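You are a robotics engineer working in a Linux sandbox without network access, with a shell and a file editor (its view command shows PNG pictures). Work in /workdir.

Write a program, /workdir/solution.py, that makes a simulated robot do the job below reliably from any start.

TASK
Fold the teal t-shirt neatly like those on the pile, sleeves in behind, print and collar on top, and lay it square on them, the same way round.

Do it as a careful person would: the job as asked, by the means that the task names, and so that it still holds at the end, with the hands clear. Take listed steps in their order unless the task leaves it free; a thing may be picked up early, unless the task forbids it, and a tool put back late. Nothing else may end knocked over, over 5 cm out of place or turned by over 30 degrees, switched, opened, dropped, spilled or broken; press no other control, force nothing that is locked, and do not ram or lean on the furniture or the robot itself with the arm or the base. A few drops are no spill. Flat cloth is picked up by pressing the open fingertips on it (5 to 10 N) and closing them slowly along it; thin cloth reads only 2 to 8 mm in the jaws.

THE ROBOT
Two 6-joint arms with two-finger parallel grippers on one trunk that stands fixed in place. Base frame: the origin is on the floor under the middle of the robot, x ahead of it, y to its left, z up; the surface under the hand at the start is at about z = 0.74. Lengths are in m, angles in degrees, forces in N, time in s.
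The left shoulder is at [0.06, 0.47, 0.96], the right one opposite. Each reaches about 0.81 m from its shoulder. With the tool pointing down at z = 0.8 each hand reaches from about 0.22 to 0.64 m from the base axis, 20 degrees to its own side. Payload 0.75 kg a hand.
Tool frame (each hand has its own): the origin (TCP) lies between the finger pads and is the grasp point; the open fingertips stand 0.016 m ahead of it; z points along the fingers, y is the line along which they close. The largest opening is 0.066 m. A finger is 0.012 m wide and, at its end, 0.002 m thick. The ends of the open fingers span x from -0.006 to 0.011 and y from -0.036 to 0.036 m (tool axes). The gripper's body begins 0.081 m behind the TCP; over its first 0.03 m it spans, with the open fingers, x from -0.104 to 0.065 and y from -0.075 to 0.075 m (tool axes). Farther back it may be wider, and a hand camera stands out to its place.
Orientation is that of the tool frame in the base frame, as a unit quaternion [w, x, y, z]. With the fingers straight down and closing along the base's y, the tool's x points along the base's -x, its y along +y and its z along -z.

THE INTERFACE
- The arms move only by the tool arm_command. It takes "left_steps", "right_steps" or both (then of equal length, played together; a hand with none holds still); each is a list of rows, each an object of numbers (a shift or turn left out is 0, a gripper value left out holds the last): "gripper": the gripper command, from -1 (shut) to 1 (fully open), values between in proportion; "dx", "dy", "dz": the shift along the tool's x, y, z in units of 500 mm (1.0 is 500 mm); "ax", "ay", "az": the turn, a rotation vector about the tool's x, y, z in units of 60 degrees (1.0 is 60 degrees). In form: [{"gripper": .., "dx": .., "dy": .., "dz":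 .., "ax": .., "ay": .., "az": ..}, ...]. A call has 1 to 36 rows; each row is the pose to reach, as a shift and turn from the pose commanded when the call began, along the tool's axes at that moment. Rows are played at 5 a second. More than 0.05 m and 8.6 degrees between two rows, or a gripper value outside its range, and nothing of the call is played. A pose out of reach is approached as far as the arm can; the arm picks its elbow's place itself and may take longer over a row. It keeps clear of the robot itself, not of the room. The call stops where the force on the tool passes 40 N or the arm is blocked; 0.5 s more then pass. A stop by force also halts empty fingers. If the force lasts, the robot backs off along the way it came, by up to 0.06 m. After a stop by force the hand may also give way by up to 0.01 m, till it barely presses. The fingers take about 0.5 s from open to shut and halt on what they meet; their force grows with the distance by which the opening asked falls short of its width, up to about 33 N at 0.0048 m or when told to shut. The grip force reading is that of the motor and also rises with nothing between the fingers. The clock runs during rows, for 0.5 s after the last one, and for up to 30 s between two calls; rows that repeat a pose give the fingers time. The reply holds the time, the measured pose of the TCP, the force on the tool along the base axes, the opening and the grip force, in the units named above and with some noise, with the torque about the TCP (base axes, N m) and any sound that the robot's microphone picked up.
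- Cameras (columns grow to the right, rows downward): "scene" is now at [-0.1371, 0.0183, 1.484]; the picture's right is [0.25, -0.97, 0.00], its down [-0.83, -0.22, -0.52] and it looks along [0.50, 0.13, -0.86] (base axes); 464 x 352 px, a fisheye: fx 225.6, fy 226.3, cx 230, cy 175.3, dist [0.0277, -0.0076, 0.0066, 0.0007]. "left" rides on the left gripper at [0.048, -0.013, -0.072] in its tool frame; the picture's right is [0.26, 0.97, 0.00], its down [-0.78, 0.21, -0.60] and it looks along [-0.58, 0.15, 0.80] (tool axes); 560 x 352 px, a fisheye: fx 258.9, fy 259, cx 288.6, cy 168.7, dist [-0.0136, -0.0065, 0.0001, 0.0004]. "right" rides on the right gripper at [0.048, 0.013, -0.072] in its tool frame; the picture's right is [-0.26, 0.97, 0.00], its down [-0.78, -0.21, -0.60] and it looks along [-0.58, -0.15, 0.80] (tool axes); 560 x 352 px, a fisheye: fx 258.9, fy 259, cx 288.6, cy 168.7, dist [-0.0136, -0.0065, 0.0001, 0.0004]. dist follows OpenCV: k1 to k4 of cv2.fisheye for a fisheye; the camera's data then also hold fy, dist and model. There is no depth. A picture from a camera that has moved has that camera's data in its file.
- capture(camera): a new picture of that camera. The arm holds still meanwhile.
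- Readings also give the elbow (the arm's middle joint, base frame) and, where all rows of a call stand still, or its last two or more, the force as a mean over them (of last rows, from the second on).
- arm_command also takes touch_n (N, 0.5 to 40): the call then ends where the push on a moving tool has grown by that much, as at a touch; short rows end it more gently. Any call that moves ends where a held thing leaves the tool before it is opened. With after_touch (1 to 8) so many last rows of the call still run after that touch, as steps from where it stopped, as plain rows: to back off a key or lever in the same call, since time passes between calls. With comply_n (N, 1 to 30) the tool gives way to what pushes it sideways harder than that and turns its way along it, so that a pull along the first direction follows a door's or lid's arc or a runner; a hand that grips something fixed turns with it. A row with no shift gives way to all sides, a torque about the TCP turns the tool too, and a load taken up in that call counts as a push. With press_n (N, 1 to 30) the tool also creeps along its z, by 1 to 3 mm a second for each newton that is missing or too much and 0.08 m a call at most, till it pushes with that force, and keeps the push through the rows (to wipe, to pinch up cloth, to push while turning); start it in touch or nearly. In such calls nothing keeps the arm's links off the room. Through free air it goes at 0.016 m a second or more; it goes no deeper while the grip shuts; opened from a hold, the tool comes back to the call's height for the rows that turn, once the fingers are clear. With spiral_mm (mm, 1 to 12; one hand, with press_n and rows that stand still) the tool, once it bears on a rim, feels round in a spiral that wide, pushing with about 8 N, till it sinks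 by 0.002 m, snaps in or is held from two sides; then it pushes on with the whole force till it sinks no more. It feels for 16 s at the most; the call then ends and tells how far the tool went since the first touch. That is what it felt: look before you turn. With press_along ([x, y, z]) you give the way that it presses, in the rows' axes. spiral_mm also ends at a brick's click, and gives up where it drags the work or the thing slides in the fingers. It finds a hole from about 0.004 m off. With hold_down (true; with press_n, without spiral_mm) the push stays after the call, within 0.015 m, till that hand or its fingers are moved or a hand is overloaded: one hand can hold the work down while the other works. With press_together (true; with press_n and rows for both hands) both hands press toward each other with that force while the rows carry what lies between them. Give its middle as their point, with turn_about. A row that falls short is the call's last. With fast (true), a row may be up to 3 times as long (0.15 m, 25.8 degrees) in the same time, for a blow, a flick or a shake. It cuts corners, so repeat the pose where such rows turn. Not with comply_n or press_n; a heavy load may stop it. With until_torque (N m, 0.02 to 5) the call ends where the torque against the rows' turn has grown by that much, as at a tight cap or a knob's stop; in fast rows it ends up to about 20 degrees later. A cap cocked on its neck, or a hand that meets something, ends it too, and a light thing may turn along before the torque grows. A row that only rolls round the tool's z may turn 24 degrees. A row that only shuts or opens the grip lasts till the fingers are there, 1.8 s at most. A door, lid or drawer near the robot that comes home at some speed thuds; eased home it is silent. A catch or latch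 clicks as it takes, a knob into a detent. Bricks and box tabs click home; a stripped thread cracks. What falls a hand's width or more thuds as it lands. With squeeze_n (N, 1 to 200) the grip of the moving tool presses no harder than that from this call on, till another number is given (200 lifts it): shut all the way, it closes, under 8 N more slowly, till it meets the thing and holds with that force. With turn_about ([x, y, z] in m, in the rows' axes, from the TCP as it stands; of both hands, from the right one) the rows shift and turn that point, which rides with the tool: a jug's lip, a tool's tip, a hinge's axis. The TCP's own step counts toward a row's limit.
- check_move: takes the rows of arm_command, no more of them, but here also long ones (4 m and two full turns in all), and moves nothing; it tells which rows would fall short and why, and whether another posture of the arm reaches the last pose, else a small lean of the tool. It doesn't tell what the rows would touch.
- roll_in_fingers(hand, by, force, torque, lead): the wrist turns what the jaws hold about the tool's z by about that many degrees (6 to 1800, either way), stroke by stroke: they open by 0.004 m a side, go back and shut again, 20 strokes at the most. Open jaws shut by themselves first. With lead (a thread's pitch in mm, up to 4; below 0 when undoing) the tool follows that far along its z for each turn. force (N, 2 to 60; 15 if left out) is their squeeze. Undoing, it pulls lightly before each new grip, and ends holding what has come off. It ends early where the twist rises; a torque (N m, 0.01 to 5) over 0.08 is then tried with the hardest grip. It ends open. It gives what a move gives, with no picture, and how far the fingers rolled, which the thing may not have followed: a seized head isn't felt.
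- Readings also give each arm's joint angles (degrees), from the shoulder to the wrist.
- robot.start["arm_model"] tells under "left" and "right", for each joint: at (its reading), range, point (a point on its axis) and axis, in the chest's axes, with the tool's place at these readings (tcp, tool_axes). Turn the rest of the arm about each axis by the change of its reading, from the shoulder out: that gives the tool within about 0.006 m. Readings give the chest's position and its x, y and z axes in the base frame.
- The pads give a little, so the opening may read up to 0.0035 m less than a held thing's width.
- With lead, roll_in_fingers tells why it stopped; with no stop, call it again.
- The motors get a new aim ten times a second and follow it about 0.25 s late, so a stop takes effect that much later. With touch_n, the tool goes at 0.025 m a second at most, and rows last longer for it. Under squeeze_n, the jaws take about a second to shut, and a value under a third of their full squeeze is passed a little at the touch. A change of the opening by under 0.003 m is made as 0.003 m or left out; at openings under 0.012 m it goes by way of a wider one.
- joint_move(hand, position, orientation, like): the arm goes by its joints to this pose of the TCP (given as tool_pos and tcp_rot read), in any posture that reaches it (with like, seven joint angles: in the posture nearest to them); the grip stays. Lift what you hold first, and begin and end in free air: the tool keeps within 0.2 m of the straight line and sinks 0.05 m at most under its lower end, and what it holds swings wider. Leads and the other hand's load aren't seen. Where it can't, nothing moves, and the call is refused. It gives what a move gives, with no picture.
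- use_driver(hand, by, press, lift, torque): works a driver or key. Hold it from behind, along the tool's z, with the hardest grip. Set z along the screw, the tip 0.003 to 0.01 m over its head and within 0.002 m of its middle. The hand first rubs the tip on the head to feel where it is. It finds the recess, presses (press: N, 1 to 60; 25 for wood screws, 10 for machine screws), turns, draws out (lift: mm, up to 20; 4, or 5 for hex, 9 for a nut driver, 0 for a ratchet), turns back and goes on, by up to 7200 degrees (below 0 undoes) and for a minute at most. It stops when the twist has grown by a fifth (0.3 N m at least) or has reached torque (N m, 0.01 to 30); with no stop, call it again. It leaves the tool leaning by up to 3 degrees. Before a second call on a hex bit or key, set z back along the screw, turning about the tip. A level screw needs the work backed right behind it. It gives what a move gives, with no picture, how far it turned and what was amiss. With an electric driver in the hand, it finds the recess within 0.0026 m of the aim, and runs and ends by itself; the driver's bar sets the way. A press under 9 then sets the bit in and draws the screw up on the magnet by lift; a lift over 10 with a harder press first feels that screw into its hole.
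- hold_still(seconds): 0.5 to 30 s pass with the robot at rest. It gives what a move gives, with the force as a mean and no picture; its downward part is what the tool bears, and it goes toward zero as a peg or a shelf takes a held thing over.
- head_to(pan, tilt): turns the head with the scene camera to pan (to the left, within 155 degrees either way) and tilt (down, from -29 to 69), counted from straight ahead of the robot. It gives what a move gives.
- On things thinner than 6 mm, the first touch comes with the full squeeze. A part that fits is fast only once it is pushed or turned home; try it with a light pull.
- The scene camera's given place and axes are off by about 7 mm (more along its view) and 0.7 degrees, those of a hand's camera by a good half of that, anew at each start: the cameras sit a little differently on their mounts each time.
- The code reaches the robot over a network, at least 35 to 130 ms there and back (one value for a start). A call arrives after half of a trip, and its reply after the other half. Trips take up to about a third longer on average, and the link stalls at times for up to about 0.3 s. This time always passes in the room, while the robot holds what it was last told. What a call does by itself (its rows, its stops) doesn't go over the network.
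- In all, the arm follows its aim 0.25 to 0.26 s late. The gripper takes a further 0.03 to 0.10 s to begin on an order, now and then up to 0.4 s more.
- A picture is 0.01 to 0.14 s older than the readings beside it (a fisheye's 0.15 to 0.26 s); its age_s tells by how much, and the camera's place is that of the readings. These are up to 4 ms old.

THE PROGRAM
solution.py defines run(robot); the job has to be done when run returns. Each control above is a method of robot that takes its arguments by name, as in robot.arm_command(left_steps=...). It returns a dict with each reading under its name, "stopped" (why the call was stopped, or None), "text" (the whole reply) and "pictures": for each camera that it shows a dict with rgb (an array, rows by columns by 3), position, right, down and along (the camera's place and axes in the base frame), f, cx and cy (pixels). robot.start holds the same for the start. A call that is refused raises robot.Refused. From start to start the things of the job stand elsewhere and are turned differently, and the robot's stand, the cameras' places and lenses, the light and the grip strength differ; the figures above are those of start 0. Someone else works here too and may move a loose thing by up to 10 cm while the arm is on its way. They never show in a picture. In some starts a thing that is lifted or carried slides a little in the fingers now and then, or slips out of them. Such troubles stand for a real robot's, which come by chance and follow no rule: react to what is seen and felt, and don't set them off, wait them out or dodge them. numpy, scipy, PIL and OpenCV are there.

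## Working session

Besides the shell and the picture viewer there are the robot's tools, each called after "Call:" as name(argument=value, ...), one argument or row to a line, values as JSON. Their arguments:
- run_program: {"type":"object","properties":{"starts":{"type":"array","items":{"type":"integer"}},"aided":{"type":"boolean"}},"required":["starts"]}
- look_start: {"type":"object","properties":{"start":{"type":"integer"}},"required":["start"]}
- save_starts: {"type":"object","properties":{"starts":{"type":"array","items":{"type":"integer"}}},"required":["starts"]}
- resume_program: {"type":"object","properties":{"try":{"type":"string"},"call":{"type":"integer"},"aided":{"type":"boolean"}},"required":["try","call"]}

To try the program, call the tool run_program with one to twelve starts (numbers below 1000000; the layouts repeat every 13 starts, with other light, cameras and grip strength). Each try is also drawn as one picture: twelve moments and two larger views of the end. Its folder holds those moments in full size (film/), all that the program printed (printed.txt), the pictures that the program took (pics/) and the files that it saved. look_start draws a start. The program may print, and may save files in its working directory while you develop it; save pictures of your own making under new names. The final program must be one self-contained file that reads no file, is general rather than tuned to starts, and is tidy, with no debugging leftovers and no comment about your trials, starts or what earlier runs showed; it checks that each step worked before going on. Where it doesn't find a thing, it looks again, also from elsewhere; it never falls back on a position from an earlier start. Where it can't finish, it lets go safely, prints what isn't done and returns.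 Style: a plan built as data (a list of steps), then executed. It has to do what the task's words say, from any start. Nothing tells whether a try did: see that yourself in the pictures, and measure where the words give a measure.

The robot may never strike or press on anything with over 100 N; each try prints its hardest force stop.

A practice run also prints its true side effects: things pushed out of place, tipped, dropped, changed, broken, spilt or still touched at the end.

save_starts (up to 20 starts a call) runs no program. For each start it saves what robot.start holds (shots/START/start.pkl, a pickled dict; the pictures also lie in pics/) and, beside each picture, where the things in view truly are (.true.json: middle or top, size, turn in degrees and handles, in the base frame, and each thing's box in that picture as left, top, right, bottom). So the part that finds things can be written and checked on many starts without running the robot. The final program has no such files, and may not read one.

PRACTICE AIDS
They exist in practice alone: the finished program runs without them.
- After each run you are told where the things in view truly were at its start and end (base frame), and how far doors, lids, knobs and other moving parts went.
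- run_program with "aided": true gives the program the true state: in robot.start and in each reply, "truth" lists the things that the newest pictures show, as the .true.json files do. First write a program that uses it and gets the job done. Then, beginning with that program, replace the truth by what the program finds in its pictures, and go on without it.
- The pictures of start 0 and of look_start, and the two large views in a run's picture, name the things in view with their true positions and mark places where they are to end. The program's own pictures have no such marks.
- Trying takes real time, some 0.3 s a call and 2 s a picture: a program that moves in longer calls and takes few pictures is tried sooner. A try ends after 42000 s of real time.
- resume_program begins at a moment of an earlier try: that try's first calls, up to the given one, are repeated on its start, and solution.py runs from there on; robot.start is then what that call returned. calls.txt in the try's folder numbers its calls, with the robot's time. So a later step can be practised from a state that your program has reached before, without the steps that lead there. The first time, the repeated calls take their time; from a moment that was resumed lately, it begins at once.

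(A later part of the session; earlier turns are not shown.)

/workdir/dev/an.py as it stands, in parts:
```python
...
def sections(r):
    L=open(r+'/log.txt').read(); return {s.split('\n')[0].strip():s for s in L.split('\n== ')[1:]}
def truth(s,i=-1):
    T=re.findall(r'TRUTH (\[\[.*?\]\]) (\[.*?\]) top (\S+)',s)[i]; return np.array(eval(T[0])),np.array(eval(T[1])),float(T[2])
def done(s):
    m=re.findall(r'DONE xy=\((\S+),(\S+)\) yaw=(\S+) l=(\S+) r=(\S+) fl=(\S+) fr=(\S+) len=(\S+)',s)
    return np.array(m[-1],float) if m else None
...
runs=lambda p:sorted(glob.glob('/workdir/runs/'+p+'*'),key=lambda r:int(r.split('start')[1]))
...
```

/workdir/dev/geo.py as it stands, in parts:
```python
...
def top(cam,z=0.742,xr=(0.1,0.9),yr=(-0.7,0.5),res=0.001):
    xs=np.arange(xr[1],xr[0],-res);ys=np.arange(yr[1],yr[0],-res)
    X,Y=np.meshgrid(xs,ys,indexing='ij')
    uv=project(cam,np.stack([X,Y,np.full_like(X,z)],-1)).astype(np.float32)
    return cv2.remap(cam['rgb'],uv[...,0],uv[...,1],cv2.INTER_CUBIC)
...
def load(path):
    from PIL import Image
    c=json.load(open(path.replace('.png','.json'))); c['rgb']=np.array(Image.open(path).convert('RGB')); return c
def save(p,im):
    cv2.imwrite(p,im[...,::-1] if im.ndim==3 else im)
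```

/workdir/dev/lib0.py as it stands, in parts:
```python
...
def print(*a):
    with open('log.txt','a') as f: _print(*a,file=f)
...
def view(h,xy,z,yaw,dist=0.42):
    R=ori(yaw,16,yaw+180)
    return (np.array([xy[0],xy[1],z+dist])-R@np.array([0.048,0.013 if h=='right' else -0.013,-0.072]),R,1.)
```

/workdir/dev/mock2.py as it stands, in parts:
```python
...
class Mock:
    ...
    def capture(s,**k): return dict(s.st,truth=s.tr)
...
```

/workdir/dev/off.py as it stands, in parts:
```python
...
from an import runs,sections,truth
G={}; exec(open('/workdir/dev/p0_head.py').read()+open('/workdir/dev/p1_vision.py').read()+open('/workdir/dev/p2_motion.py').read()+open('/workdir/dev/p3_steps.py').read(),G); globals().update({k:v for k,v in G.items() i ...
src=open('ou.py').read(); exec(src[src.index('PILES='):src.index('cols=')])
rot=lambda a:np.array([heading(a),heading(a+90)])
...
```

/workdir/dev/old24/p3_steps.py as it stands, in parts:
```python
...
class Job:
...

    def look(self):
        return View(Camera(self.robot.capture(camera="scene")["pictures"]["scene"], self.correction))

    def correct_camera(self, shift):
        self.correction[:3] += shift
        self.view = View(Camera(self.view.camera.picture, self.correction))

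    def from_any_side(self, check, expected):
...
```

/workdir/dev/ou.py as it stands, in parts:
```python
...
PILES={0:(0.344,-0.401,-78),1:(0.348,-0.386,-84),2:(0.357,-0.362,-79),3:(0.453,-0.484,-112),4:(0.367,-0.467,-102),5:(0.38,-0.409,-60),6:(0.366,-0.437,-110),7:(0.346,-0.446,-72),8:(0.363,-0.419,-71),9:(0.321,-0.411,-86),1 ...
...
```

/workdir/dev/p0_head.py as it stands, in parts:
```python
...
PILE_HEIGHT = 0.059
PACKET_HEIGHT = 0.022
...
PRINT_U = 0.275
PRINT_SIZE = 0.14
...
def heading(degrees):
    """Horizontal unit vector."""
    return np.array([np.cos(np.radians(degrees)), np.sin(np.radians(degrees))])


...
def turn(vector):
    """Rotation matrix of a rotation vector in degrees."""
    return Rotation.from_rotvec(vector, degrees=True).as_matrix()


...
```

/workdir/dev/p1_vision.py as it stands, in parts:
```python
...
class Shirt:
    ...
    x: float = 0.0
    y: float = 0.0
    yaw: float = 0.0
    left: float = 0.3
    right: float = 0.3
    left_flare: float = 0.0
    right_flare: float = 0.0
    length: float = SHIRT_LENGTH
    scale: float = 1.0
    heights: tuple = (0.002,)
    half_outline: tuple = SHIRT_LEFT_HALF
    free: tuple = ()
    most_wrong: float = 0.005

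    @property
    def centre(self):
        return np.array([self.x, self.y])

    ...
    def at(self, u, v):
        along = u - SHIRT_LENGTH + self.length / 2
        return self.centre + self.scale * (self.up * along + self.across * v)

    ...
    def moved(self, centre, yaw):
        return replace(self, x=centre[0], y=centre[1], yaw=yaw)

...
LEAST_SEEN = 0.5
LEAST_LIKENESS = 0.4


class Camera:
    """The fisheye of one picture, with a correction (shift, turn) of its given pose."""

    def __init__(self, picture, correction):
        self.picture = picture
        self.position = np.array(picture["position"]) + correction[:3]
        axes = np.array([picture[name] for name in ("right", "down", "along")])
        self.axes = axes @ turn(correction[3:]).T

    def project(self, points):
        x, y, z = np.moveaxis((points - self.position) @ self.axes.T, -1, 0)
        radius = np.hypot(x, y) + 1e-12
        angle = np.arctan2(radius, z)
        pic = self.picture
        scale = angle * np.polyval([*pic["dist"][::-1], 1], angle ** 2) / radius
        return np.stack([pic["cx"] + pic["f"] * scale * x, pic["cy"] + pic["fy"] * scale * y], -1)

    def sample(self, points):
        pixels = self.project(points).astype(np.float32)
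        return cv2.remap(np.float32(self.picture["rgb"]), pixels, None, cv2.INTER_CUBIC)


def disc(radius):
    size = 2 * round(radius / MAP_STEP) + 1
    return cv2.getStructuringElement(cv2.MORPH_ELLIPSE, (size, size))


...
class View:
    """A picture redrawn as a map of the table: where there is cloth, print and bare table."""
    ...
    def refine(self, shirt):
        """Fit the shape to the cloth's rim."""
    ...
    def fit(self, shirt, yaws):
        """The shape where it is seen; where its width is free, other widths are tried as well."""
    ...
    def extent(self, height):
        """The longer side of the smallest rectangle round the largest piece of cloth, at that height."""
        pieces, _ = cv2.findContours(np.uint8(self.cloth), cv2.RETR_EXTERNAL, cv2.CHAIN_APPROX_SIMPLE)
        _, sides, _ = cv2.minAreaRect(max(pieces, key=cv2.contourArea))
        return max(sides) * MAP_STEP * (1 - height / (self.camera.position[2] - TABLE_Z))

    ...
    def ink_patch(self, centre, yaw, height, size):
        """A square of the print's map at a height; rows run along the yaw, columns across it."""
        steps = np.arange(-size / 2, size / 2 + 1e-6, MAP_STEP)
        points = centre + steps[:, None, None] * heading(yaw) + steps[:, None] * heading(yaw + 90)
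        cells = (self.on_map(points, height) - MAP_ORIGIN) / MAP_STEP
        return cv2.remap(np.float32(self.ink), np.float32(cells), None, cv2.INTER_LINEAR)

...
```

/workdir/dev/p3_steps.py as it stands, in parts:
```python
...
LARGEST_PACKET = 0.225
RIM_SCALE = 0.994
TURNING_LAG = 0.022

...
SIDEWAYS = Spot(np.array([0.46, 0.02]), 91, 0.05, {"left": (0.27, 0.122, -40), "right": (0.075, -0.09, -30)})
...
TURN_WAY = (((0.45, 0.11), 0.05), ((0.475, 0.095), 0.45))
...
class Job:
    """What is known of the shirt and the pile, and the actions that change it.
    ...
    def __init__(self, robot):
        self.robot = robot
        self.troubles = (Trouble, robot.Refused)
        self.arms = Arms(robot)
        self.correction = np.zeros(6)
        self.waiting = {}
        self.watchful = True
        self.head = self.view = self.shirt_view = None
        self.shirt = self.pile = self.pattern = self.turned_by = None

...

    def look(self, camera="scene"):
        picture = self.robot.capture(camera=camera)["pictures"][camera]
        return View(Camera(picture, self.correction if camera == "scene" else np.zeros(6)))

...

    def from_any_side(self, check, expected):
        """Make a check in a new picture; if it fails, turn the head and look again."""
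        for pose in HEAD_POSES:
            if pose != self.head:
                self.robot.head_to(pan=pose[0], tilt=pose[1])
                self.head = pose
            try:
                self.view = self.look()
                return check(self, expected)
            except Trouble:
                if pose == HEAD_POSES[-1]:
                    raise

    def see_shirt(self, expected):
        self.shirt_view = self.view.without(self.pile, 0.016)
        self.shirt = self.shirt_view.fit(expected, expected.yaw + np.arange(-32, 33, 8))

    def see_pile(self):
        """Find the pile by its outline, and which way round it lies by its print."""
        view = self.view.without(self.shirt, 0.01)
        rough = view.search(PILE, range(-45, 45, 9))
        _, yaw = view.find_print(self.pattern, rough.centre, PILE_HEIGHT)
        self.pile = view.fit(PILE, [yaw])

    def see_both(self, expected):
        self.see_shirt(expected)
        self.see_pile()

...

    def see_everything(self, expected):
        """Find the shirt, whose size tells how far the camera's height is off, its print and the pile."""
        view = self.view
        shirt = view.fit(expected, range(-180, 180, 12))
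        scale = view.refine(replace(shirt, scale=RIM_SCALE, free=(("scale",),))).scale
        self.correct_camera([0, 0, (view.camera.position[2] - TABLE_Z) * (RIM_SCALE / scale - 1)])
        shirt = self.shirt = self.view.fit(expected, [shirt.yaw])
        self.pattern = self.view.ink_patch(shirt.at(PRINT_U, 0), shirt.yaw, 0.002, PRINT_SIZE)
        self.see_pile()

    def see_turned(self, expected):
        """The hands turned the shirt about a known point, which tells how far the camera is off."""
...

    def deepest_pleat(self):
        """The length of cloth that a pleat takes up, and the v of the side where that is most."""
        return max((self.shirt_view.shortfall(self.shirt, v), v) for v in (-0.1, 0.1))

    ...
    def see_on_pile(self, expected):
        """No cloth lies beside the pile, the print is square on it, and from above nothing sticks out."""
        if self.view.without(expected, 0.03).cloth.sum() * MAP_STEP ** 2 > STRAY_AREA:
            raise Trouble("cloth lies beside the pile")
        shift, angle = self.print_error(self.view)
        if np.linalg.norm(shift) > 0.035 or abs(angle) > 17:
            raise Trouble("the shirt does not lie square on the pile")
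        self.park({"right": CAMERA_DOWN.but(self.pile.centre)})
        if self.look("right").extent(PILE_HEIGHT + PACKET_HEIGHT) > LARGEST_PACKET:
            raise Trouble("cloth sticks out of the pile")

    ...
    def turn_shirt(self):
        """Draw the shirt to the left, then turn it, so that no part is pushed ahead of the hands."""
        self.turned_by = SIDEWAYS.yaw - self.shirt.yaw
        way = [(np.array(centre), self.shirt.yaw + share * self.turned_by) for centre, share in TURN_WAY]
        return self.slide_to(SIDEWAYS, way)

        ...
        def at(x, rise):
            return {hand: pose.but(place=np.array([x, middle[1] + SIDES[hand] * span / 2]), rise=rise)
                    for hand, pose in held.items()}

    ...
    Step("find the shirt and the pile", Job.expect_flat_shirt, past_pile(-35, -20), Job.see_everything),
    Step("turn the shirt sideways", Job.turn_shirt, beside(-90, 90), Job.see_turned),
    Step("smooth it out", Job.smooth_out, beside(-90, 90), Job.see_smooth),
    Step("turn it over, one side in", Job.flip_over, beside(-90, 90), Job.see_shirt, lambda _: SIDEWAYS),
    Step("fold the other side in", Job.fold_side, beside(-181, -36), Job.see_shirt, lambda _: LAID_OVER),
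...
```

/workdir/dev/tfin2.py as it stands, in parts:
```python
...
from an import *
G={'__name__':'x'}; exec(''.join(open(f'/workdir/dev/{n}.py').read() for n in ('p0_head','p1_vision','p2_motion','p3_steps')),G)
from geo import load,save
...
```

```bash
cd /workdir/dev; cat pc.py; echo -------; cat pc2.py; echo ------; cat ou.py; echo -----; cat wdev.py; echo ----; cat mock2.py
```

```text
import sys,glob,pickle,numpy as np
from off import *
PLATE=np.array([0.184,0.612,0.825])
def probes(P):
    front=[((P[0],y,P[2]),(1,0,0)) for y in np.linspace(-0.55,0.55,45)]
    sides=[((x,s*P[1],P[2]),(0,s,0)) for s in (1,-1) for x in np.linspace(0.0,0.165,23)]
    return map(np.array,zip(*front,*sides))
def edge_points(cam,P=PLATE):
    at,out=probes(P); steps=np.arange(-0.04,0.0401,0.001); lines=at[:,None]+steps[:,None]*out[:,None]
    grey=cam.sample(lines).mean(2); plate=np.median(grey[:45,:10]); lit=grey>1.5*plate
    first=lit.argmax(1); good=(first>3)
    return lines[np.arange(len(at)),first][good],at[good],out[good]
def fit_plate(pic,P=PLATE,sp=0.006,sa=0.45):
    cam=Camera(pic,np.zeros(6)); pts,at,out=edge_points(cam,P); rays=(pts-cam.position)@cam.axes.T
    spread=np.array([sp,sp,sp*1.3,sa,sa,sa])
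    def misses(c):
        k=Camera(pic,c*spread); d=rays@k.axes; hit=k.position+d*(P[2]-k.position[2])/d[:,2:]
        return ((hit-at)*out).sum(1)
    c=np.zeros(6)
    for soft in (0.01,0.002): c=least_squares(lambda c:np.append(misses(c),0.002*c),c,loss='cauchy',f_scale=soft).x
    m=misses(c); g=abs(m)<0.003
    return c*spread,[(g&(out[:,0]>0)).sum(),(g&(out[:,1]>0)).sum(),(g&(out[:,1]<0)).sum()],m[g].std()
def one(r):
    s=int(r.split('start')[1]); x,y,a=PILES[s%13]; a+=90; P=np.array([x,y]); fs=sorted(glob.glob(r+'/pics/*_scene.png'))[1:]
    if len(fs)<3: return
    p0,p2=load(fs[0]),load(fs[2]); o={'s':s}
    try:
        j=Job.__new__(Job); j.correction=np.zeros(6); j.view=View(Camera(p0,j.correction)); j.see_everything(FLAT); j.turned_by=SIDEWAYS.yaw-j.shirt.yaw; s0=j.shirt
        exp=s0.moved(SIDEWAYS.centre,SIDEWAYS.yaw+TURNING_LAG*j.turned_by); j.view=View(Camera(p2,j.correction)); j.see_turned(exp); o['old_c']=j.correction.copy(); pile=j.pile
        def meas(c):
            v=View(Camera(p0,c.copy())); sh=v.refine(s0); sc=v.refine(replace(sh,scale=RIM_SCALE,free=(("scale",),))).scale; pl=v.without(sh,0.01).refine(pile); t=View(Camera(p2,c.copy())).without(pile,0.016).refine(exp)
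            return np.array([*(sh.centre*1e3),sh.yaw,sc*1e3,*rot(a)@(pl.centre-P)*1e3,pl.yaw-a,(rot(a+51)@(pl.centre-P))[1]*1e3,*(t.centre-SIDEWAYS.centre)*1e3])
        o['raw']=meas(np.zeros(6)); o['old']=meas(j.correction)
        for n,p in (('p0',p0),('p2',p2)):
            c,cnt,sd=fit_plate(p); o[n]=meas(c); o[n+'c']=c; o[n+'n']=[*cnt,sd*1e3]
    except Trouble as e: print(r,e); return
    return o
if __name__=='__main__':
    from multiprocessing import Pool
    with Pool(4) as pool: out=[o for o in pool.map(one,[r for p in sys.argv[1:] for r in runs(p)]) if o]
    pickle.dump(out,open('/tmp/pc.pkl','wb')); L=np.array([o['s']%13 for o in out]); print(len(out),'shirt x y yaw scale | pile u v yaw lat | turned x y')
    for n in ('raw','old','p0','p2'):
        X=np.array([o[n] for o in out]); Y=X.copy()
        for k in set(L): Y[L==k,:3]-=Y[L==k,:3].mean(0)
        print(n,'mean',X.mean(0).round(1),'\n    sd',Y.std(0).round(1))
    for n in ('p0','p2'):
        N=np.array([o[n+'n'] for o in out]); C=np.array([o[n+'c'] for o in out])*[1e3,1e3,1e3,1,1,1]; print(n,N.mean(0).round(1),N.min(0).round(1),'corr',C.mean(0).round(2),C.std(0).round(2))
-------
import sys,pickle,numpy as np
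from pc import *
import pc
out={o['s']:o for o in pickle.load(open('/tmp/pc.pkl','rb'))}; R=[r for p in '020 024 025 026 027 034 035 036'.split() for r in runs(p) if int(r.split('start')[1]) in out]
PIC=[load(sorted(glob.glob(r+'/pics/*_scene.png'))[1]) for r in R]; O=[out[int(r.split('start')[1])] for r in R]; L=np.array([o['s']%13 for o in O])
def remap(pic,c0,c1,p):
    a,b=Camera(pic,c0),Camera(pic,c1); d=((p-a.position)@a.axes.T)@b.axes; return (b.position+d*(p[2]-b.position[2])/d[2]-p)[:2]*1e3
def ev(name,f):
    X=[]
    for pic,o in zip(PIC,O):
        c=f(pic); x,y,a=PILES[o['s']%13]; a+=90; v=o['p0']
        pl=v[4:6]+rot(a)@remap(pic,o['p0c'],c,np.array([x,y,0.78])); X.append([*(v[:2]+remap(pic,o['p0c'],c,np.array([v[0]/1e3,v[1]/1e3,0.742]))),*pl,(rot(51)@pl)[1]])
    X=np.array(X); Y=X.copy()
    for k in set(L): Y[L==k,:2]-=Y[L==k,:2].mean(0)
    print(name,X.mean(0).round(1),Y.std(0).round(2))
for sp,sa in ((0.006,0.45),(0.004,0.45),(0.004,0.7),(0.008,0.35),(0.012,0.9)): ev((sp,sa),lambda p:fit_plate(p,sp=sp,sa=sa)[0])
def half(cam,P=PLATE):
    at,o=probes(P); steps=np.arange(-0.04,0.0401,0.001); lines=at[:,None]+steps[:,None]*o[:,None]
    g=cam.sample(lines).mean(2); plate=np.median(g[:45,:10]); first=(g>1.5*plate).argmax(1); i=np.arange(len(at))
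    lvl=(plate+g[i,np.minimum(first+6,80)])/2; first2=(g>np.maximum(lvl,1.3*plate)[:,None]).argmax(1); good=first2>3
    return lines[i,first2][good],at[good],o[good]
pc.edge_points=half
for sp,sa in ((0.006,0.45),(0.004,0.45)): ev(('half',sp,sa),lambda p:fit_plate(p,sp=sp,sa=sa)[0])
------
import sys,glob,os,re,json
from geo import *
from an import runs,mm
from scipy.ndimage import binary_fill_holes
# ou.py RUN cols: overhead picture of unaided runs in the pile's axes; ends.txt holds the true middle and neck
PILES={0:(0.344,-0.401,-78),1:(0.348,-0.386,-84),2:(0.357,-0.362,-79),3:(0.453,-0.484,-112),4:(0.367,-0.467,-102),5:(0.38,-0.409,-60),6:(0.366,-0.437,-110),7:(0.346,-0.446,-72),8:(0.363,-0.419,-71),9:(0.321,-0.411,-86),10:(0.351,-0.337,-114),11:(0.517,-0.494,-90),12:(0.337,-0.327,-72)}
E={int(l.split()[0]):np.array(l.split()[1:],float) for l in open('ends.txt')}
cols=int(sys.argv[2]); res=float(os.environ.get('RES',0.00075)); h=0.135; ims=[]
def rect(c,ctr,a,z,res,h):
    u=np.array([np.cos(a),np.sin(a),0]); v=np.array([-u[1],u[0],0]); g=np.arange(h,-h,-res)
    uv=project(c,np.array([*ctr,z])+g[:,None,None]*u+g[None,:,None]*v).astype(np.float32); return cv2.remap(c['rgb'],uv[...,0],uv[...,1],cv2.INTER_CUBIC),g
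def teal(im):
    f=cv2.GaussianBlur(im.astype(np.float32),(0,0),1); m=binary_fill_holes((f[...,1]>1.25*f[...,0]+3)&(f[...,2]>1.15*f[...,0]))
    n,l,st,_=cv2.connectedComponentsWithStats(m.astype(np.uint8)); return l==1+np.argmax(st[1:,4])
for r in [r for p in sys.argv[1].split(',') for r in runs(p)]:
    s=int(r.split('start')[1]); fs=sorted(glob.glob(r+'/pics/*_right.png'))
    if len(fs)<2 or (os.environ.get('S') and str(s) not in os.environ['S'].split(',')): continue
    x,y,a=PILES[s%13]; a=np.radians(a+90); R=np.array([[np.cos(a),np.sin(a)],[-np.sin(a),np.cos(a)]]); c=load(fs[-1])
    mid,neck=R@(E[s][:2]-[x,y]),R@(E[s][2:]-[x,y])
    im,g=rect(c,(x,y),a,0.808,0.001,0.17); m=teal(im); cen=g[np.argwhere(m)].mean(0)
    ctr=np.array([x,y])+R.T@(cen-0.8*mid-[0.006,0.006])
    im,g=rect(c,ctr,a,0.808,res,h); m=teal(im); im=np.clip(im*(205/np.percentile(im,97)),0,255).astype(np.uint8)
    px=lambda u,v:(int((h-v)/res),int((h-u)/res))
    cv2.rectangle(im,px(0.0995,0.09),px(-0.0995,-0.09),(255,0,0),1); cv2.circle(im,px(*neck),3,(255,0,255),-1)
    cv2.putText(im,str(s),(3,14),0,0.5,(120,0,0)); ims.append(im)
    us=g[m.sum(1)*res>0.004]; vs=g[m.sum(0)*res>0.004]; (_,_),sz,an=cv2.minAreaRect(np.argwhere(m).astype(np.float32))
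    print(s,'mid',mm(mid),'neck',mm(neck),'edges out by: top,bottom,left,right',mm([us.max()-.0995,-us.min()-.0995,vs.max()-.09,-vs.min()-.09]),'box',mm(np.sort(sz)*res))
while len(ims)%cols: ims.append(ims[0]*0)
save('/workdir/dev/t.png',np.vstack([np.hstack(ims[i:i+cols]) for i in range(0,len(ims),cols)]))
-----


import json,traceback
def note(*a):
    with open('log.txt','a') as f:
        print(*[(f"xy=({x.x:.3f},{x.y:.3f}) yaw={x.yaw:.1f} l={x.left:.3f} r={x.right:.3f} fl={x.left_flare:.3f} fr={x.right_flare:.3f} len={x.length:.3f}" if isinstance(x,Shirt) else np.round(x,4) if isinstance(x,(tuple,np.ndarray)) else x) for x in a],file=f)
class Spy:
    def __init__(s,r): s.r=r; s.start=r.start; s.Refused=r.Refused; s.truth=[]; s.n={'scene':0,'right':0,'left':0}; s.tag='look'
    def __getattr__(s,k): return getattr(s.r,k)
    def capture(s,camera):
        o=s.r.capture(camera=camera); s.truth=o.get('truth',[]); s.n[camera]+=1; note('PIC',camera,s.n[camera],s.tag); s.tag='look'
        for t in s.truth:
            if t['name']=='teal t-shirt' and camera=='scene': note('TRUTH',t['own_corners'],t['neck'],'top',t['top_z'],'corners',t['corners'],'mid',t['centre'],'open',t['lies_open'])
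        F=[(*t['centre'],t['yaw']+90) for t in sorted(s.truth,key=lambda t:-t['centre'][2]) if t['name'].startswith('folded')]
        if F: note('TOP',*F)
        if F and 'pile' not in s.n and F[0][2]>0.78: s.n['pile']=1; note('PILE',F[0][0],F[0][1],F[0][3])
        return o
def _wrap(cls,name,before=None,after=None):
    f=getattr(cls,name)
    def g(s,*a,**k):
        if before: before(s,*a,**k)
        try: r=f(s,*a,**k)
        except Exception as e:
            note('EXC',name,str(e)[-150:]); raise
        if after: after(s,r,*a,**k)
        return r
    setattr(cls,name,g)
_play=Arms.play
def play(s,rows,**o):
    opens=any(s.aim[h].opening==0 and rows[-1][h].opening>0 for h in rows[0]); shuts=any(s.aim[h].opening>0 and rows[-1][h].opening==0 for h in rows[0])
    if opens: snap(s.robot,'scene','held')
    try:
        _play(s,rows,**o)
    finally:
        note(f" t={s.reply['time_s']:.1f}",*[f"{h[0]} aim={np.round(rows[-1][h].place,3)} h={rows[-1][h].height:.3f} err={np.round((s.measured(h).tip-rows[-1][h].tip)*1000).astype(int)} Fz={s.reply[h+'_contact_force'][2]} w={s.reply[h+'_width']} g={s.reply[h+'_grasp_force']}" for h in rows[0]])
Arms.play=play; STEP=[None]
def snap(robot,cam,tag): robot.tag=tag; robot.capture(camera=cam)
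_wrap(Job,'carry_out',before=lambda s,step:(note('==',step.action.__name__),STEP.__setitem__(0,step.action.__name__)),after=lambda s,r,step:note('DONE',s.shirt,'| pile',s.pile,'cor',s.correction[:2],'dz',round(s.correction[2],4),*getattr(s,'error',())))
_wrap(Job,'hover',before=lambda s,p:setattr(s.robot,'tag','hover'))
_wrap(View,'misfit',after=lambda s,r,shirt:note('fit',shirt,r))
_wrap(View,'change_since',after=lambda s,r,e:note('change',round(r,5)))
_wrap(View,'corner',after=lambda s,r,near,d,**k:note('corner',r,r-near))
_wrap(View,'find_print',after=lambda s,r,*a:note('print',*r))
_wrap(Job,'print_error',after=lambda s,r,v:note('perr',*r))
_wrap(View,'edge',after=lambda s,r,near,d:note('edge',r,round(float((r-near)@d),4)))
_wrap(Job,'carry'); _wrap(Job,'slide_to'); _wrap(Job,'pinch')
_wrap(Job,'deepest_pleat',after=lambda s,r:note('pleat',r))
SPOT=[]
def overview(job,tag):
    SPOT.append(job.pile.centre+0.012*job.pile.up)
    yaw=110; p=Pose(np.zeros(2),0,yaw,heading(yaw+180)*52,WIDE); cam=p.tcp+p.axes@np.array([0.048,0.013,-0.072])
    job.arms.move({'right':p.but(shift=SPOT[0]-cam[:2]+[-0.025,0],height=0.82+0.34-cam[2])},step=0.045)
    snap(job.robot,'right',tag)
_bp=Job.bring_to_pile
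def bring_to_pile(job):
    if not SPOT: overview(job,'before'); job.park(job.waiting)
    return _bp(job)
PLAN[-2]=replace(PLAN[-2],action=bring_to_pile)
JOBS=[]
_wrap(Job,'__init__',after=lambda s,r,robot:JOBS.append(s))
def layout(robot):
    T=[t for t in robot.start['truth'] if t['name']=='teal t-shirt'][0]
    LAY=[(0.423,0.035),(0.453,0.061),(0.423,0.016),(0.474,-0.041),(0.495,-0.087),(0.484,0.015),(0.426,-0.061),(0.441,-0.047),(0.433,-0.077),(0.433,-0.076),(0.428,0.04),(0.502,-0.089),(0.401,0.07)]
    return int(np.argmin([np.hypot(T['centre'][0]-a,T['centre'][1]-b) for a,b in LAY]))
_run=run
def run(robot):
    k=layout(robot); variant(k); note('variant',k)
    _run(Spy(robot))
    if STEP[0]=='draw_on_pile': overview(JOBS[-1],'final')
----
import sys,pickle,json,os,numpy as np
from scipy.spatial.transform import Rotation as Rot
L={}; exec(open('/workdir/dev/lib0.py').read(),L)
G={'__name__':'__main__'}; exec(compile(open('/workdir/solution.py').read(),'sol','exec'),G)
if not os.environ.get('V'): G['note']=lambda *a:None
SEEN=set(); FLOOR=[0.745]
class Mock:
    class Refused(Exception): pass
    def __init__(s,k):
        s.k=k; s.start=pickle.load(open(f'/workdir/shots/{k}/start.pkl','rb')); s.tr=json.load(open(f'/workdir/shots/{k}/pics/000_scene.true.json'))['things']; s.start['truth']=s.tr
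        s.st=dict(s.start); s.st['stopped']=None; s.n=0; s.t=0; s.q={}
        s.c={h:(np.array(s.st[h+'_tool_pos']),L['quat_R'](s.st[h+'_tcp_rot'])) for h in ('left','right')}
    def head_to(s,**k): return s.st
    def capture(s,**k): return dict(s.st,truth=s.tr)
    def arm_command(s,**kw):
        s.n+=1; s.t+=0.6+0.2*max(len(v) for k,v in kw.items() if k.endswith('steps'))
        for h in ('left','right'):
            if h+'_steps' not in kw: continue
            p0,R0=s.c[h]; pp,Rp=p0,R0; msg=None
            for i,r in enumerate(kw[h+'_steps']):
                p=p0+R0@np.array([r['dx'],r['dy'],r['dz']])*0.5; R=R0@Rot.from_rotvec(np.array([r['ax'],r['ay'],r['az']])*np.radians(60)).as_matrix()
                dv=np.degrees(Rot.from_matrix(Rp.T@R).as_rotvec()); dp=np.linalg.norm(p-pp)
                if dp>0.05 or np.linalg.norm(dv)>8.6: msg=('step',dp,dv)
                q=L['ik'](h,p,R)
                if q is None: msg=('far',np.round(p,3))
                elif (q<L['LO']+2).any() or (q>L['HI']-2).any() or (h in s.q and abs(q-s.q[h]).max()>45): msg=('limit',np.round(p,3),np.round(q))
                if q is not None: s.q[h]=q
                pp,Rp=p,R
            if msg and (s.k,h,sys._getframe(4).f_lineno) not in SEEN:
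                SEEN.add((s.k,h,sys._getframe(4).f_lineno))
                f=sys._getframe(); ls=[]
                while f:
                    if f.f_code.co_filename=='sol' and f.f_code.co_name not in('play','move','run'): ls.append(f'{f.f_code.co_name}:{f.f_lineno}')
                    f=f.f_back
                print(s.k,h,msg,[l for l in ls if l[:2]!='g:'])
            s.c[h]=(p,R); s.st[h+'_tool_pos']=list(p); s.st[h+'_tcp_rot']=list(np.roll(Rot.from_matrix(R).as_quat(),1)); s.st[h+'_contact_force']=[0,0,max(0,(FLOOR[0]-(p+R@[0.0025,0,0.016])[2])*1000)]; s.st[h+'_width']=max(0.004,(r['gripper']+1)*0.033)
        return dict(s.st)
J=G['Job']; View=G['View']; Cam=G['Camera']; cache={}
def look(j):
    if j.robot.k not in cache: cache[j.robot.k]=View(Cam(j.robot.start['pictures']['scene'],np.zeros(6)))
    return cache[j.robot.k]
def see_shirt(j,e): j.shirt=e.moved(e.centre,91 if 80<e.yaw<100 else e.yaw)
sp=J.see_pile
J.look=look; J.see_shirt=see_shirt; J.see_pile=lambda j: j.pile or sp(j); View.corner=View.edge=lambda s,n,d,**k:n; J.error=(np.array([0.01,0.01]),-8); J.shirt_view=property(lambda j:j.view,lambda j,v:None); _fp=View.find_print; View.find_print=lambda s,p,n,h:_fp(s,p,n,h) if h==G['PILE_HEIGHT'] else (n+[0.02,0.02],0)
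G['PLAN'][:]=[G['replace'](s,check=see_shirt) if s.check.__name__ in ('see_shirt','see_turned','see_smooth','see_on_pile') else s for s in G['PLAN']]
View.change_since=lambda s,e:0; View.shortfall=lambda s,sh,v:0.05+0.01*v*float(os.environ.get('SIDE',-1))
_co=J.carry_out
def co(j,step):
    FLOOR[0]=0.815 if 'square' in step.action.__name__ else 0.745
    return _co(j,step)
J.carry_out=co
os.chdir('/tmp'); P0={k:v for k,v in G.items() if k.isupper() and k not in('JOBS','SPOT','STEP')}
for k in map(int,sys.argv[1:]):
    G.update(P0); m=Mock(k); G['print']=lambda t:'lies folded' in t or print(k,t); G['run'](m); print(k,'time',round(m.t),end='; ')
```

```bash
cd /workdir/dev
python3 - <<'E'
s=open('p1_vision.py').read()
old=s[s.index('class Camera:'):s.index('    def project(self, points):')]
new='''# The robot's own dark plate: the x of its front edge, the y of its left edge, the z of its top.
PLATE = (0.184, 0.612, 0.825)
# How far the head's camera is usually off, along and about its own axes.
MOUNT_PLAY = np.array([0.005, 0.005, 0.008, 0.45, 0.45, 0.45])


class Camera:
    """The fisheye of one picture, with a correction (shift, turn; its own axes) of its given pose."""

    def __init__(self, picture, correction=(0,) * 6):
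        self.picture = picture
        axes = np.array([picture[name] for name in ("right", "down", "along")])
        self.position = picture["position"] + correction[:3] @ axes
        self.axes = turn(correction[3:]) @ axes

'''
s=s.replace(old,new).replace('LEAST_LIKENESS = 0.4\n\n\n# The robot','LEAST_LIKENESS = 0.4\n# The robot')
s=s.replace('''def disc(radius):''','''def plate_correction(picture):
    """The correction of the head's camera that puts the edges of the robot's plate where they are."""
    x, y, z = PLATE
    front = [((x, place, z), (1, 0, 0)) for place in np.linspace(-0.55, 0.55, 45)]
    sides = [((place, side * y, z), (0, side, 0)) for side in (1, -1) for place in np.linspace(0, 0.165, 23)]
    edges, outward = map(np.array, zip(*front, *sides))
    probes = edges[:, None] + np.linspace(-0.04, 0.04, 81)[:, None] * outward[:, None]
    given, rows = Camera(picture), np.arange(len(edges))
    grey = given.sample(probes).mean(2)
    dark = np.median(grey[:len(front), :10])
    beyond = grey[rows, np.minimum((grey > 1.5 * dark).argmax(1) + 6, 80)]
    crossing = (grey > np.maximum((dark + beyond) / 2, 1.3 * dark)[:, None]).argmax(1)
    rays = (probes[rows, crossing] - given.position) @ given.axes.T

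    def misses(shares):
        camera = Camera(picture, shares * MOUNT_PLAY)
        ways = rays @ camera.axes
        seen = camera.position + ways * (z - camera.position[2]) / ways[:, 2:]
        return np.append(((seen - edges) * outward).sum(1)[crossing > 3], 0.002 * shares)

    shares = np.zeros(6)
    for softness in (0.01, 0.002):
        shares = least_squares(misses, shares, bounds=(-4, 4), loss="cauchy", f_scale=softness).x
    return shares * MOUNT_PLAY


def disc(radius):''')
open('p1_vision.py','w').write(s)
E
cat off.py; sed -n 1,30p an.py
```

```text
import sys,glob,re,pickle,numpy as np
from geo import load
from an import runs,sections,truth
G={}; exec(open('/workdir/dev/p0_head.py').read()+open('/workdir/dev/p1_vision.py').read()+open('/workdir/dev/p2_motion.py').read()+open('/workdir/dev/p3_steps.py').read(),G); globals().update({k:v for k,v in G.items() if not k.startswith('__')})
src=open('ou.py').read(); exec(src[src.index('PILES='):src.index('cols=')])
rot=lambda a:np.array([heading(a),heading(a+90)])
def one_off(r):
    s=int(r.split('start')[1]); x,y,a=PILES[s%13]; a+=90; P=np.array([x,y]); fs=sorted(glob.glob(r+'/pics/*_scene.png'))[1:]
    if glob.glob(r+'/log.txt'):
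        S=sections(r)
        if 'draw_on_pile' not in S or 'DONE' not in S['draw_on_pile']: return
        T=S['draw_on_pile']; m=np.array(eval(re.findall(r'mid (\[.*?\])',T)[-1]))[:2]; n=truth(T)[1][:2]
        tags=[l.split()[3] for l in open(r+'/log.txt') if l.startswith('PIC scene')]; h=len(tags)-1-tags[::-1].index('hover'); pre,hov,sh=fs[h-1],fs[h],fs[h+1]
    elif s in E: m,n=E[s][:2],E[s][2:]; pre,hov,sh=fs[-4:-1]
    else: return
    j=Job.__new__(Job); j.correction=np.zeros(6); V=lambda f:View(Camera(load(f),j.correction))
    j.view=V(fs[0]); j.see_everything(FLAT); j.turned_by=SIDEWAYS.yaw-j.shirt.yaw
    j.view=V(fs[2]); j.see_turned(j.shirt.moved(SIDEWAYS.centre,SIDEWAYS.yaw+TURNING_LAG*j.turned_by))
    j.view=V(pre); j.see_both(PACKET.moved(P+0.32*heading(a+50),a+7)); p,k=j.pile,j.shirt; Rd=rot(p.yaw+51)
    pc,py=j.view.without(p,0.016).find_print(j.pattern,k.centre,0.022)
    inward=heading(k.yaw+42); c0=k.at(k.bottom,-k.right); c=j.shirt_view.corner(c0,-inward,beyond=0.008)
    pts=map_points(j.shirt_view.cloth&grown(j.view.mask(k),0.02)); cen=pts.mean(0)
    try: pe,pa=j.print_error(V(sh))
    except Trouble: pe,pa=np.zeros(2),0
    e=rot(a+52)@(m-P)*1e3; d=rot(a)@(n-m); pr=rot(k.yaw)@(pc-k.centre)*1e3
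    return r,dict(m=(Rd@(k.centre-p.centre))[1]*1e3,cen=(Rd@(cen-p.centre))[1]*1e3,dist=(Rd@(k.centre-p.centre))[0]*1e3,c=(Rd@(c-p.centre))[1]*1e3,yaw=k.yaw-p.yaw,pyaw=wrap(py-p.yaw),ang=bearing(cen-c)-k.yaw,angp=bearing(cen-c)-py,pr_u=pr[0],pr_v=pr[1],pr_lat=(Rd@(pc-p.centre))[1]*1e3,w=k.left*2e3,ln=k.length*1e3,co_in=(Rd@(c-c0))[0]*1e3,co_lat=(Rd@(c-c0))[1]*1e3,pile=p.yaw,cx=j.correction[0]*1e3,cy=j.correction[1]*1e3,T_pile=(Rd@(p.centre-P))[1]*1e3,S_lat=(Rd@pe)[1]*1e3,S_yaw=pa,L=e[1],Y=bearing(d))
if __name__=='__main__':
    from multiprocessing import Pool
    with Pool(4) as pool: out=[o for o in pool.map(one_off,[r for p in sys.argv[1:] for r in runs(p)]) if o]
    pickle.dump(out,open('/tmp/off.pkl','wb')); print(len(out))
import glob,re,sys,numpy as np
np.set_printoptions(suppress=True,linewidth=200)
def sections(r):
    L=open(r+'/log.txt').read(); return {s.split('\n')[0].strip():s for s in L.split('\n== ')[1:]}
def truth(s,i=-1):
    T=re.findall(r'TRUTH (\[\[.*?\]\]) (\[.*?\]) top (\S+)',s)[i]; return np.array(eval(T[0])),np.array(eval(T[1])),float(T[2])
def done(s):
    m=re.findall(r'DONE xy=\((\S+),(\S+)\) yaw=(\S+) l=(\S+) r=(\S+) fl=(\S+) fr=(\S+) len=(\S+)',s)
    return np.array(m[-1],float) if m else None
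def pics(r):
    out=[]; step=None
    for l in open(r+'/log.txt'):
        if l.startswith('=='): step=l.split()[1]
        if l.startswith('PIC scene'): out.append((step,l.split()[3]))
    return list(zip(out,sorted(glob.glob(r+'/pics/*_scene.png'))[1:]))
runs=lambda p:sorted(glob.glob('/workdir/runs/'+p+'*'),key=lambda r:int(r.split('start')[1]))
mm=lambda a:np.round(np.array(a)*1000).astype(int)
if __name__=='__main__':
  for r in runs(sys.argv[1]):
    S=sections(r); out=[r.split('start')[1]]
    for name in ('expect_flat_shirt','turn_shirt'):
        c,n,_=truth(S[name]); d=done(S[name]); ctr=((c[0]+c[1])/2+n)[:2]/2
        out+=[name[:4],'err',mm(d[:2]-ctr)]
    out+=['true',mm(ctr),d[2]]
    d=done(S['flip_over']); out+=['flip',mm(d[:2]),d[2],mm(d[[4,6]])]
    d=done(S['fold_side']); out+=['strip',mm(d[[3,5]]),mm(truth(S['fold_side'])[2]-.742)]
    for k in ('turn_strip','fold_half','bring_to_pile'):
        d=done(S.get(k,''))
        if d is not None: out+=[k[:6],mm(d[:2]),d[2],mm(d[[3,5 if k=='turn_strip' else 7]])]
    print(*out)
```

```bash
cd /workdir/dev; python3 - <<'E'
s=open('p3_steps.py').read()
def cut(s,a,b,new=''):
    i=s.index(a); j=s.index(b,i); return s[:i]+new+s[j:]
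s=s.replace('RIM_SCALE = 0.994\n','')
s=s.replace('self.shirt = self.pile = self.pattern = self.turned_by = None','self.shirt = self.pile = self.pattern = None')
s=cut(s,'    def look(self, camera="scene"):','    def from_any_side','''    def look(self):
        picture = self.robot.capture(camera="scene")["pictures"]["scene"]
        if self.correction is None:
            self.correction = plate_correction(picture)
        return View(Camera(picture, self.correction))

''')
s=s.replace('''        self.correction = np.zeros(6)
        self.waiting = {}''','''        self.waiting = {}''').replace('self.head = self.view = self.shirt_view = None','self.head = self.correction = self.view = self.shirt_view = None')
s=cut(s,'    def see_everything','    def deepest_pleat','''    def see_everything(self, expected):
        """Find the shirt, note what its print looks like, and find the pile."""
        shirt = self.shirt = self.view.fit(expected, range(-180, 180, 12))
        self.pattern = self.view.ink_patch(shirt.at(PRINT_U, 0), shirt.yaw, 0.002, PRINT_SIZE)
        self.see_pile()

''')
s=s.replace('''        if self.look("right").extent(PILE_HEIGHT + PACKET_HEIGHT) > LARGEST_PACKET:''','''        above = View(Camera(self.robot.capture(camera="right")["pictures"]["right"]))
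        if above.extent(PILE_HEIGHT + PACKET_HEIGHT) > LARGEST_PACKET:''')
s=s.replace('''        self.turned_by = SIDEWAYS.yaw - self.shirt.yaw
        way = [(np.array(centre), self.shirt.yaw + share * self.turned_by) for centre, share in TURN_WAY]
''','''        angle = SIDEWAYS.yaw - self.shirt.yaw
        way = [(np.array(centre), self.shirt.yaw + share * angle) for centre, share in TURN_WAY]
''')
s=s.replace('Job.see_turned','Job.see_shirt')
open('p3_steps.py','w').write(s)
s=open('p1_vision.py').read()
s=s.replace("    scale: float = 1.0\n","").replace("return self.centre + self.scale * (self.up * along + self.across * v)","return self.centre + self.up * along + self.across * v")
open('p1_vision.py','w').write(s)
E
sed -i "s#/workdir/dev/p\([0-3]\)_#/workdir/dev/old36/p\1_#g" off.py; head -4 off.py | tail -1 | cut -c1-150
cat > pc3.py <<'E'
import sys,glob,pickle,time,numpy as np
import off
from off import runs,load,PILES,rot
N={}; exec(''.join(open(f'/workdir/dev/{n}.py').read() for n in('p0_head','p1_vision','p2_motion','p3_steps')),N)
def one(r):
    s=int(r.split('start')[1]); x,y,a=PILES[s%13]; a+=90; P=np.array([x,y]); fs=sorted(glob.glob(r+'/pics/*_scene.png'))[1:]
    if len(fs)<8: return
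    if glob.glob(r+'/log.txt'):
        tags=[l.split()[3] for l in open(r+'/log.txt') if l.startswith('PIC scene')]; h=len(tags)-1-tags[::-1].index('hover'); pre=fs[h-1]
    else: pre=fs[-4]
    p0=load(fs[0]); t=time.time(); c=N['plate_correction'](p0); t=time.time()-t; row=[s]
    try:
        j=N['Job'].__new__(N['Job']); j.view=N['View'](N['Camera'](p0,c)); j.see_everything(N['FLAT'])
        o=off.Job.__new__(off.Job); o.correction=np.zeros(6); o.view=off.View(off.Camera(p0,o.correction)); o.see_everything(off.FLAT); o.turned_by=91-o.shirt.yaw; s0=o.shirt
        o.view=off.View(off.Camera(load(fs[2]),o.correction)); o.see_turned(s0.moved(off.SIDEWAYS.centre,91+0.022*o.turned_by)); s_old=o.shirt
        j.view=N['View'](N['Camera'](load(fs[2]),c)); s_first=j.shirt; j.see_shirt(s_first.moved(s_old.centre,s_old.yaw)); row+=[*(j.shirt.centre-s_old.centre)*1e3,j.shirt.yaw-s_old.yaw]
        for k,G in ((o,vars(off)),(j,N)):
            k.view=G['View'](G['Camera'](load(pre),o.correction if k is o else c)); k.see_both(G['PACKET'].moved(P+0.32*off.heading(a+50),a+7))
            row+=[*rot(a)@(k.pile.centre-P)*1e3,(rot(a+51)@(k.pile.centre-P))[1]*1e3,k.pile.yaw-a,k.shirt.left*2e3,k.shirt.length*1e3]
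    except (off.Trouble,N['Trouble']) as e: print(r,e); return
    return [*row,*c*[1e3,1e3,1e3,1,1,1],t]
if __name__=='__main__':
    from multiprocessing import Pool
    with Pool(4) as pool: X=np.array([o for o in pool.map(one,[r for p in sys.argv[1:] for r in runs(p)]) if o])
    np.save('/tmp/pc3.npy',X); np.set_printoptions(suppress=True,linewidth=200)
    for n,a in (('shirt new-old',X[:,1:4]),('old pile u v lat yaw w len',X[:,4:10]),('new',X[:,10:16]),('corr,t',X[:,16:])): print(n,len(X),a.mean(0).round(1),'sd',a.std(0).round(1),'max',abs(a-a.mean(0)).max(0).round(1))
E
time python3 pc3.py 020 024 025 026 027 034 035 036
```

```text
G={}; exec(open('/workdir/dev/old36/p0_head.py').read()+open('/workdir/dev/old36/p1_vision.py').read()+open('/workdir/dev/old36/p2_motion.py').read()+
/workdir/runs/020_start153 the cloth is not seen in the shape that it should have
/workdir/runs/024_start312 the cloth is not seen in the shape that it should have
shirt new-old 94 [ 0.1  0.7 -0.2] sd [6.  3.5 0.9] max [13.3  8.   3. ]
old pile u v lat yaw w len 94 [ -9.1  -0.7   6.6   0.7 166.  170.3] sd [4.3 4.4 4.5 0.8 6.3 6.9] max [10.7 13.   9.9  2.8 14.3 17.2]
new 94 [ -9.3   0.8   7.7   0.6 165.7 169.3] sd [2.  1.4 2.1 0.6 6.2 7. ] max [ 8.1  3.5  7.4  1.9 15.1 20.5]
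corr,t 94 [-0.   0.8  1.4  0.  -0.1 -0.   0.1] sd [1.2 3.  8.8 0.3 0.4 0.4 0. ] max [ 2.9  9.3 30.7  1.5  1.1  0.9  0.1]
real	3m58.939s
user	7m26.633s
sys	0m7.796s
```

```bash
cd /workdir/dev; cat > pc4.py <<'E'
from pc3 import *
from an import sections,truth,done
def one(r):
    S=sections(r); fs=sorted(glob.glob(r+'/pics/*_scene.png'))[1:]
    c,n,_=truth(S['turn_shirt']); d=done(S['turn_shirt']); ctr=((c[0]+c[1])/2+n)[:2]/2
    cor=N['plate_correction'](load(fs[0])); v=N['View'](N['Camera'](load(fs[2]),cor)); sh=v.refine(N['FLAT'].moved(d[:2],d[2]))
    return [*(d[:2]-ctr)*1e3,*(sh.centre-ctr)*1e3]
from multiprocessing import Pool
with Pool(4) as pool: X=np.array(pool.map(one,[r for p in sys.argv[1:] for r in runs(p)]))
print(len(X),'old xy, new xy',X.mean(0).round(1),X.std(0).round(1))
E
time python3 pc4.py 020 025 026 035
```

```text
48 old xy, new xy [1.  1.3 2.  2.4] [4.5 3.5 3.8 2.6]
real	0m7.804s
user	0m12.235s
sys	0m1.127s
```

```bash
cd /workdir/dev; python3 ou.py 036 4; ls /tmp/off.pkl; python3 - <<'E'
import pickle,numpy as np
np.set_printoptions(suppress=True,linewidth=220)
O=pickle.load(open('/tmp/off.pkl','rb')); K=list(O[0][1]); X=np.array([[o[k] for k in K] for r,o in O]); print(len(O),sorted({r.split('/')[-1][:3] for r,o in O}))
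for i,k in enumerate(K): print(f"{k:7s} mean {X[:,i].mean():7.1f} sd {X[:,i].std():5.1f} rL {np.corrcoef(X[:,i],X[:,-2])[0,1]:5.2f} rY {np.corrcoef(X[:,i],X[:,-1])[0,1]:5.2f}")
E
```

```text
403 mid [-11   4] neck [83  8] edges out by: top,bottom,left,right [-2  3 23 -1] box [187 196]
404 mid [-12  -2] neck [86  1] edges out by: top,bottom,left,right [-2  3  9 -1] box [178 202]
405 mid [  5 -11] neck [ 92 -17] edges out by: top,bottom,left,right [ 12 -11   7  15] box [201 202]
406 mid [-9 -7] neck [84 -4] edges out by: top,bottom,left,right [-7 -5 -1  0] box [174 191]
407 mid [  2 -12] neck [ 87 -24] edges out by: top,bottom,left,right [  8 -10  -6   7] box [182 198]
408 mid [-2 -1] neck [92 -6] edges out by: top,bottom,left,right [ 4 -9 10  0] box [188 196]
409 mid [-22   7] neck [80 31] edges out by: top,bottom,left,right [-1 27 24 -5] box [193 203]
410 mid [ 3 -3] neck [91 -4] edges out by: top,bottom,left,right [  7 -15  -2  -4] box [174 192]
412 mid [-4 -4] neck [ 85 -19] edges out by: top,bottom,left,right [ -1 -11   4  -2] box [182 188]
413 mid [ -7 -11] neck [92 -3] edges out by: top,bottom,left,right [ 2  1  3 11] box [183 200]
414 mid [-9 -5] neck [77 -7] edges out by: top,bottom,left,right [-1 -5  5 -1] box [181 192]
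415 mid [-1 -8] neck [ 97 -13] edges out by: top,bottom,left,right [11 -2 14 13] box [207 209]
/tmp/off.pkl
95 ['019', '020', '025', '026', '027', '034', '035', '036']
m       mean    -9.8 sd  10.4 rL  0.25 rY  0.03
cen     mean   -20.5 sd  10.5 rL  0.24 rY  0.04
dist    mean   325.7 sd   5.3 rL -0.27 rY -0.05
c       mean   -19.5 sd  11.2 rL  0.23 rY  0.25
yaw     mean     8.0 sd   3.1 rL -0.04 rY -0.16
pyaw    mean    13.1 sd   7.9 rL  0.17 rY  0.20
ang     mean    42.5 sd   2.5 rL  0.04 rY -0.28
angp    mean    37.4 sd   7.6 rL -0.18 rY -0.36
pr_u    mean    -9.7 sd   5.7 rL  0.01 rY  0.11
pr_v    mean     9.3 sd   5.7 rL -0.08 rY  0.20
pr_lat  mean     3.5 sd  11.9 rL  0.18 rY  0.05
w       mean   166.6 sd   6.2 rL -0.17 rY -0.21
ln      mean   171.2 sd   7.1 rL  0.03 rY  0.17
co_in   mean    11.9 sd   5.4 rL  0.08 rY -0.35
co_lat  mean    -7.2 sd   5.0 rL -0.13 rY  0.13
pile    mean     3.4 sd  17.4 rL -0.16 rY  0.05
cx      mean    -2.1 sd   8.0 rL  0.08 rY  0.16
cy      mean    -2.6 sd   9.2 rL  0.15 rY  0.05
T_pile  mean     6.8 sd   4.3 rL  0.63 rY  0.10
S_lat   mean     2.6 sd  11.2 rL  0.57 rY  0.13
S_yaw   mean     0.7 sd   6.3 rL  0.32 rY  0.68
L       mean     3.4 sd   7.9 rL  1.00 rY  0.39
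Y       mean    -0.5 sd   6.8 rL  0.39 rY  1.00
```

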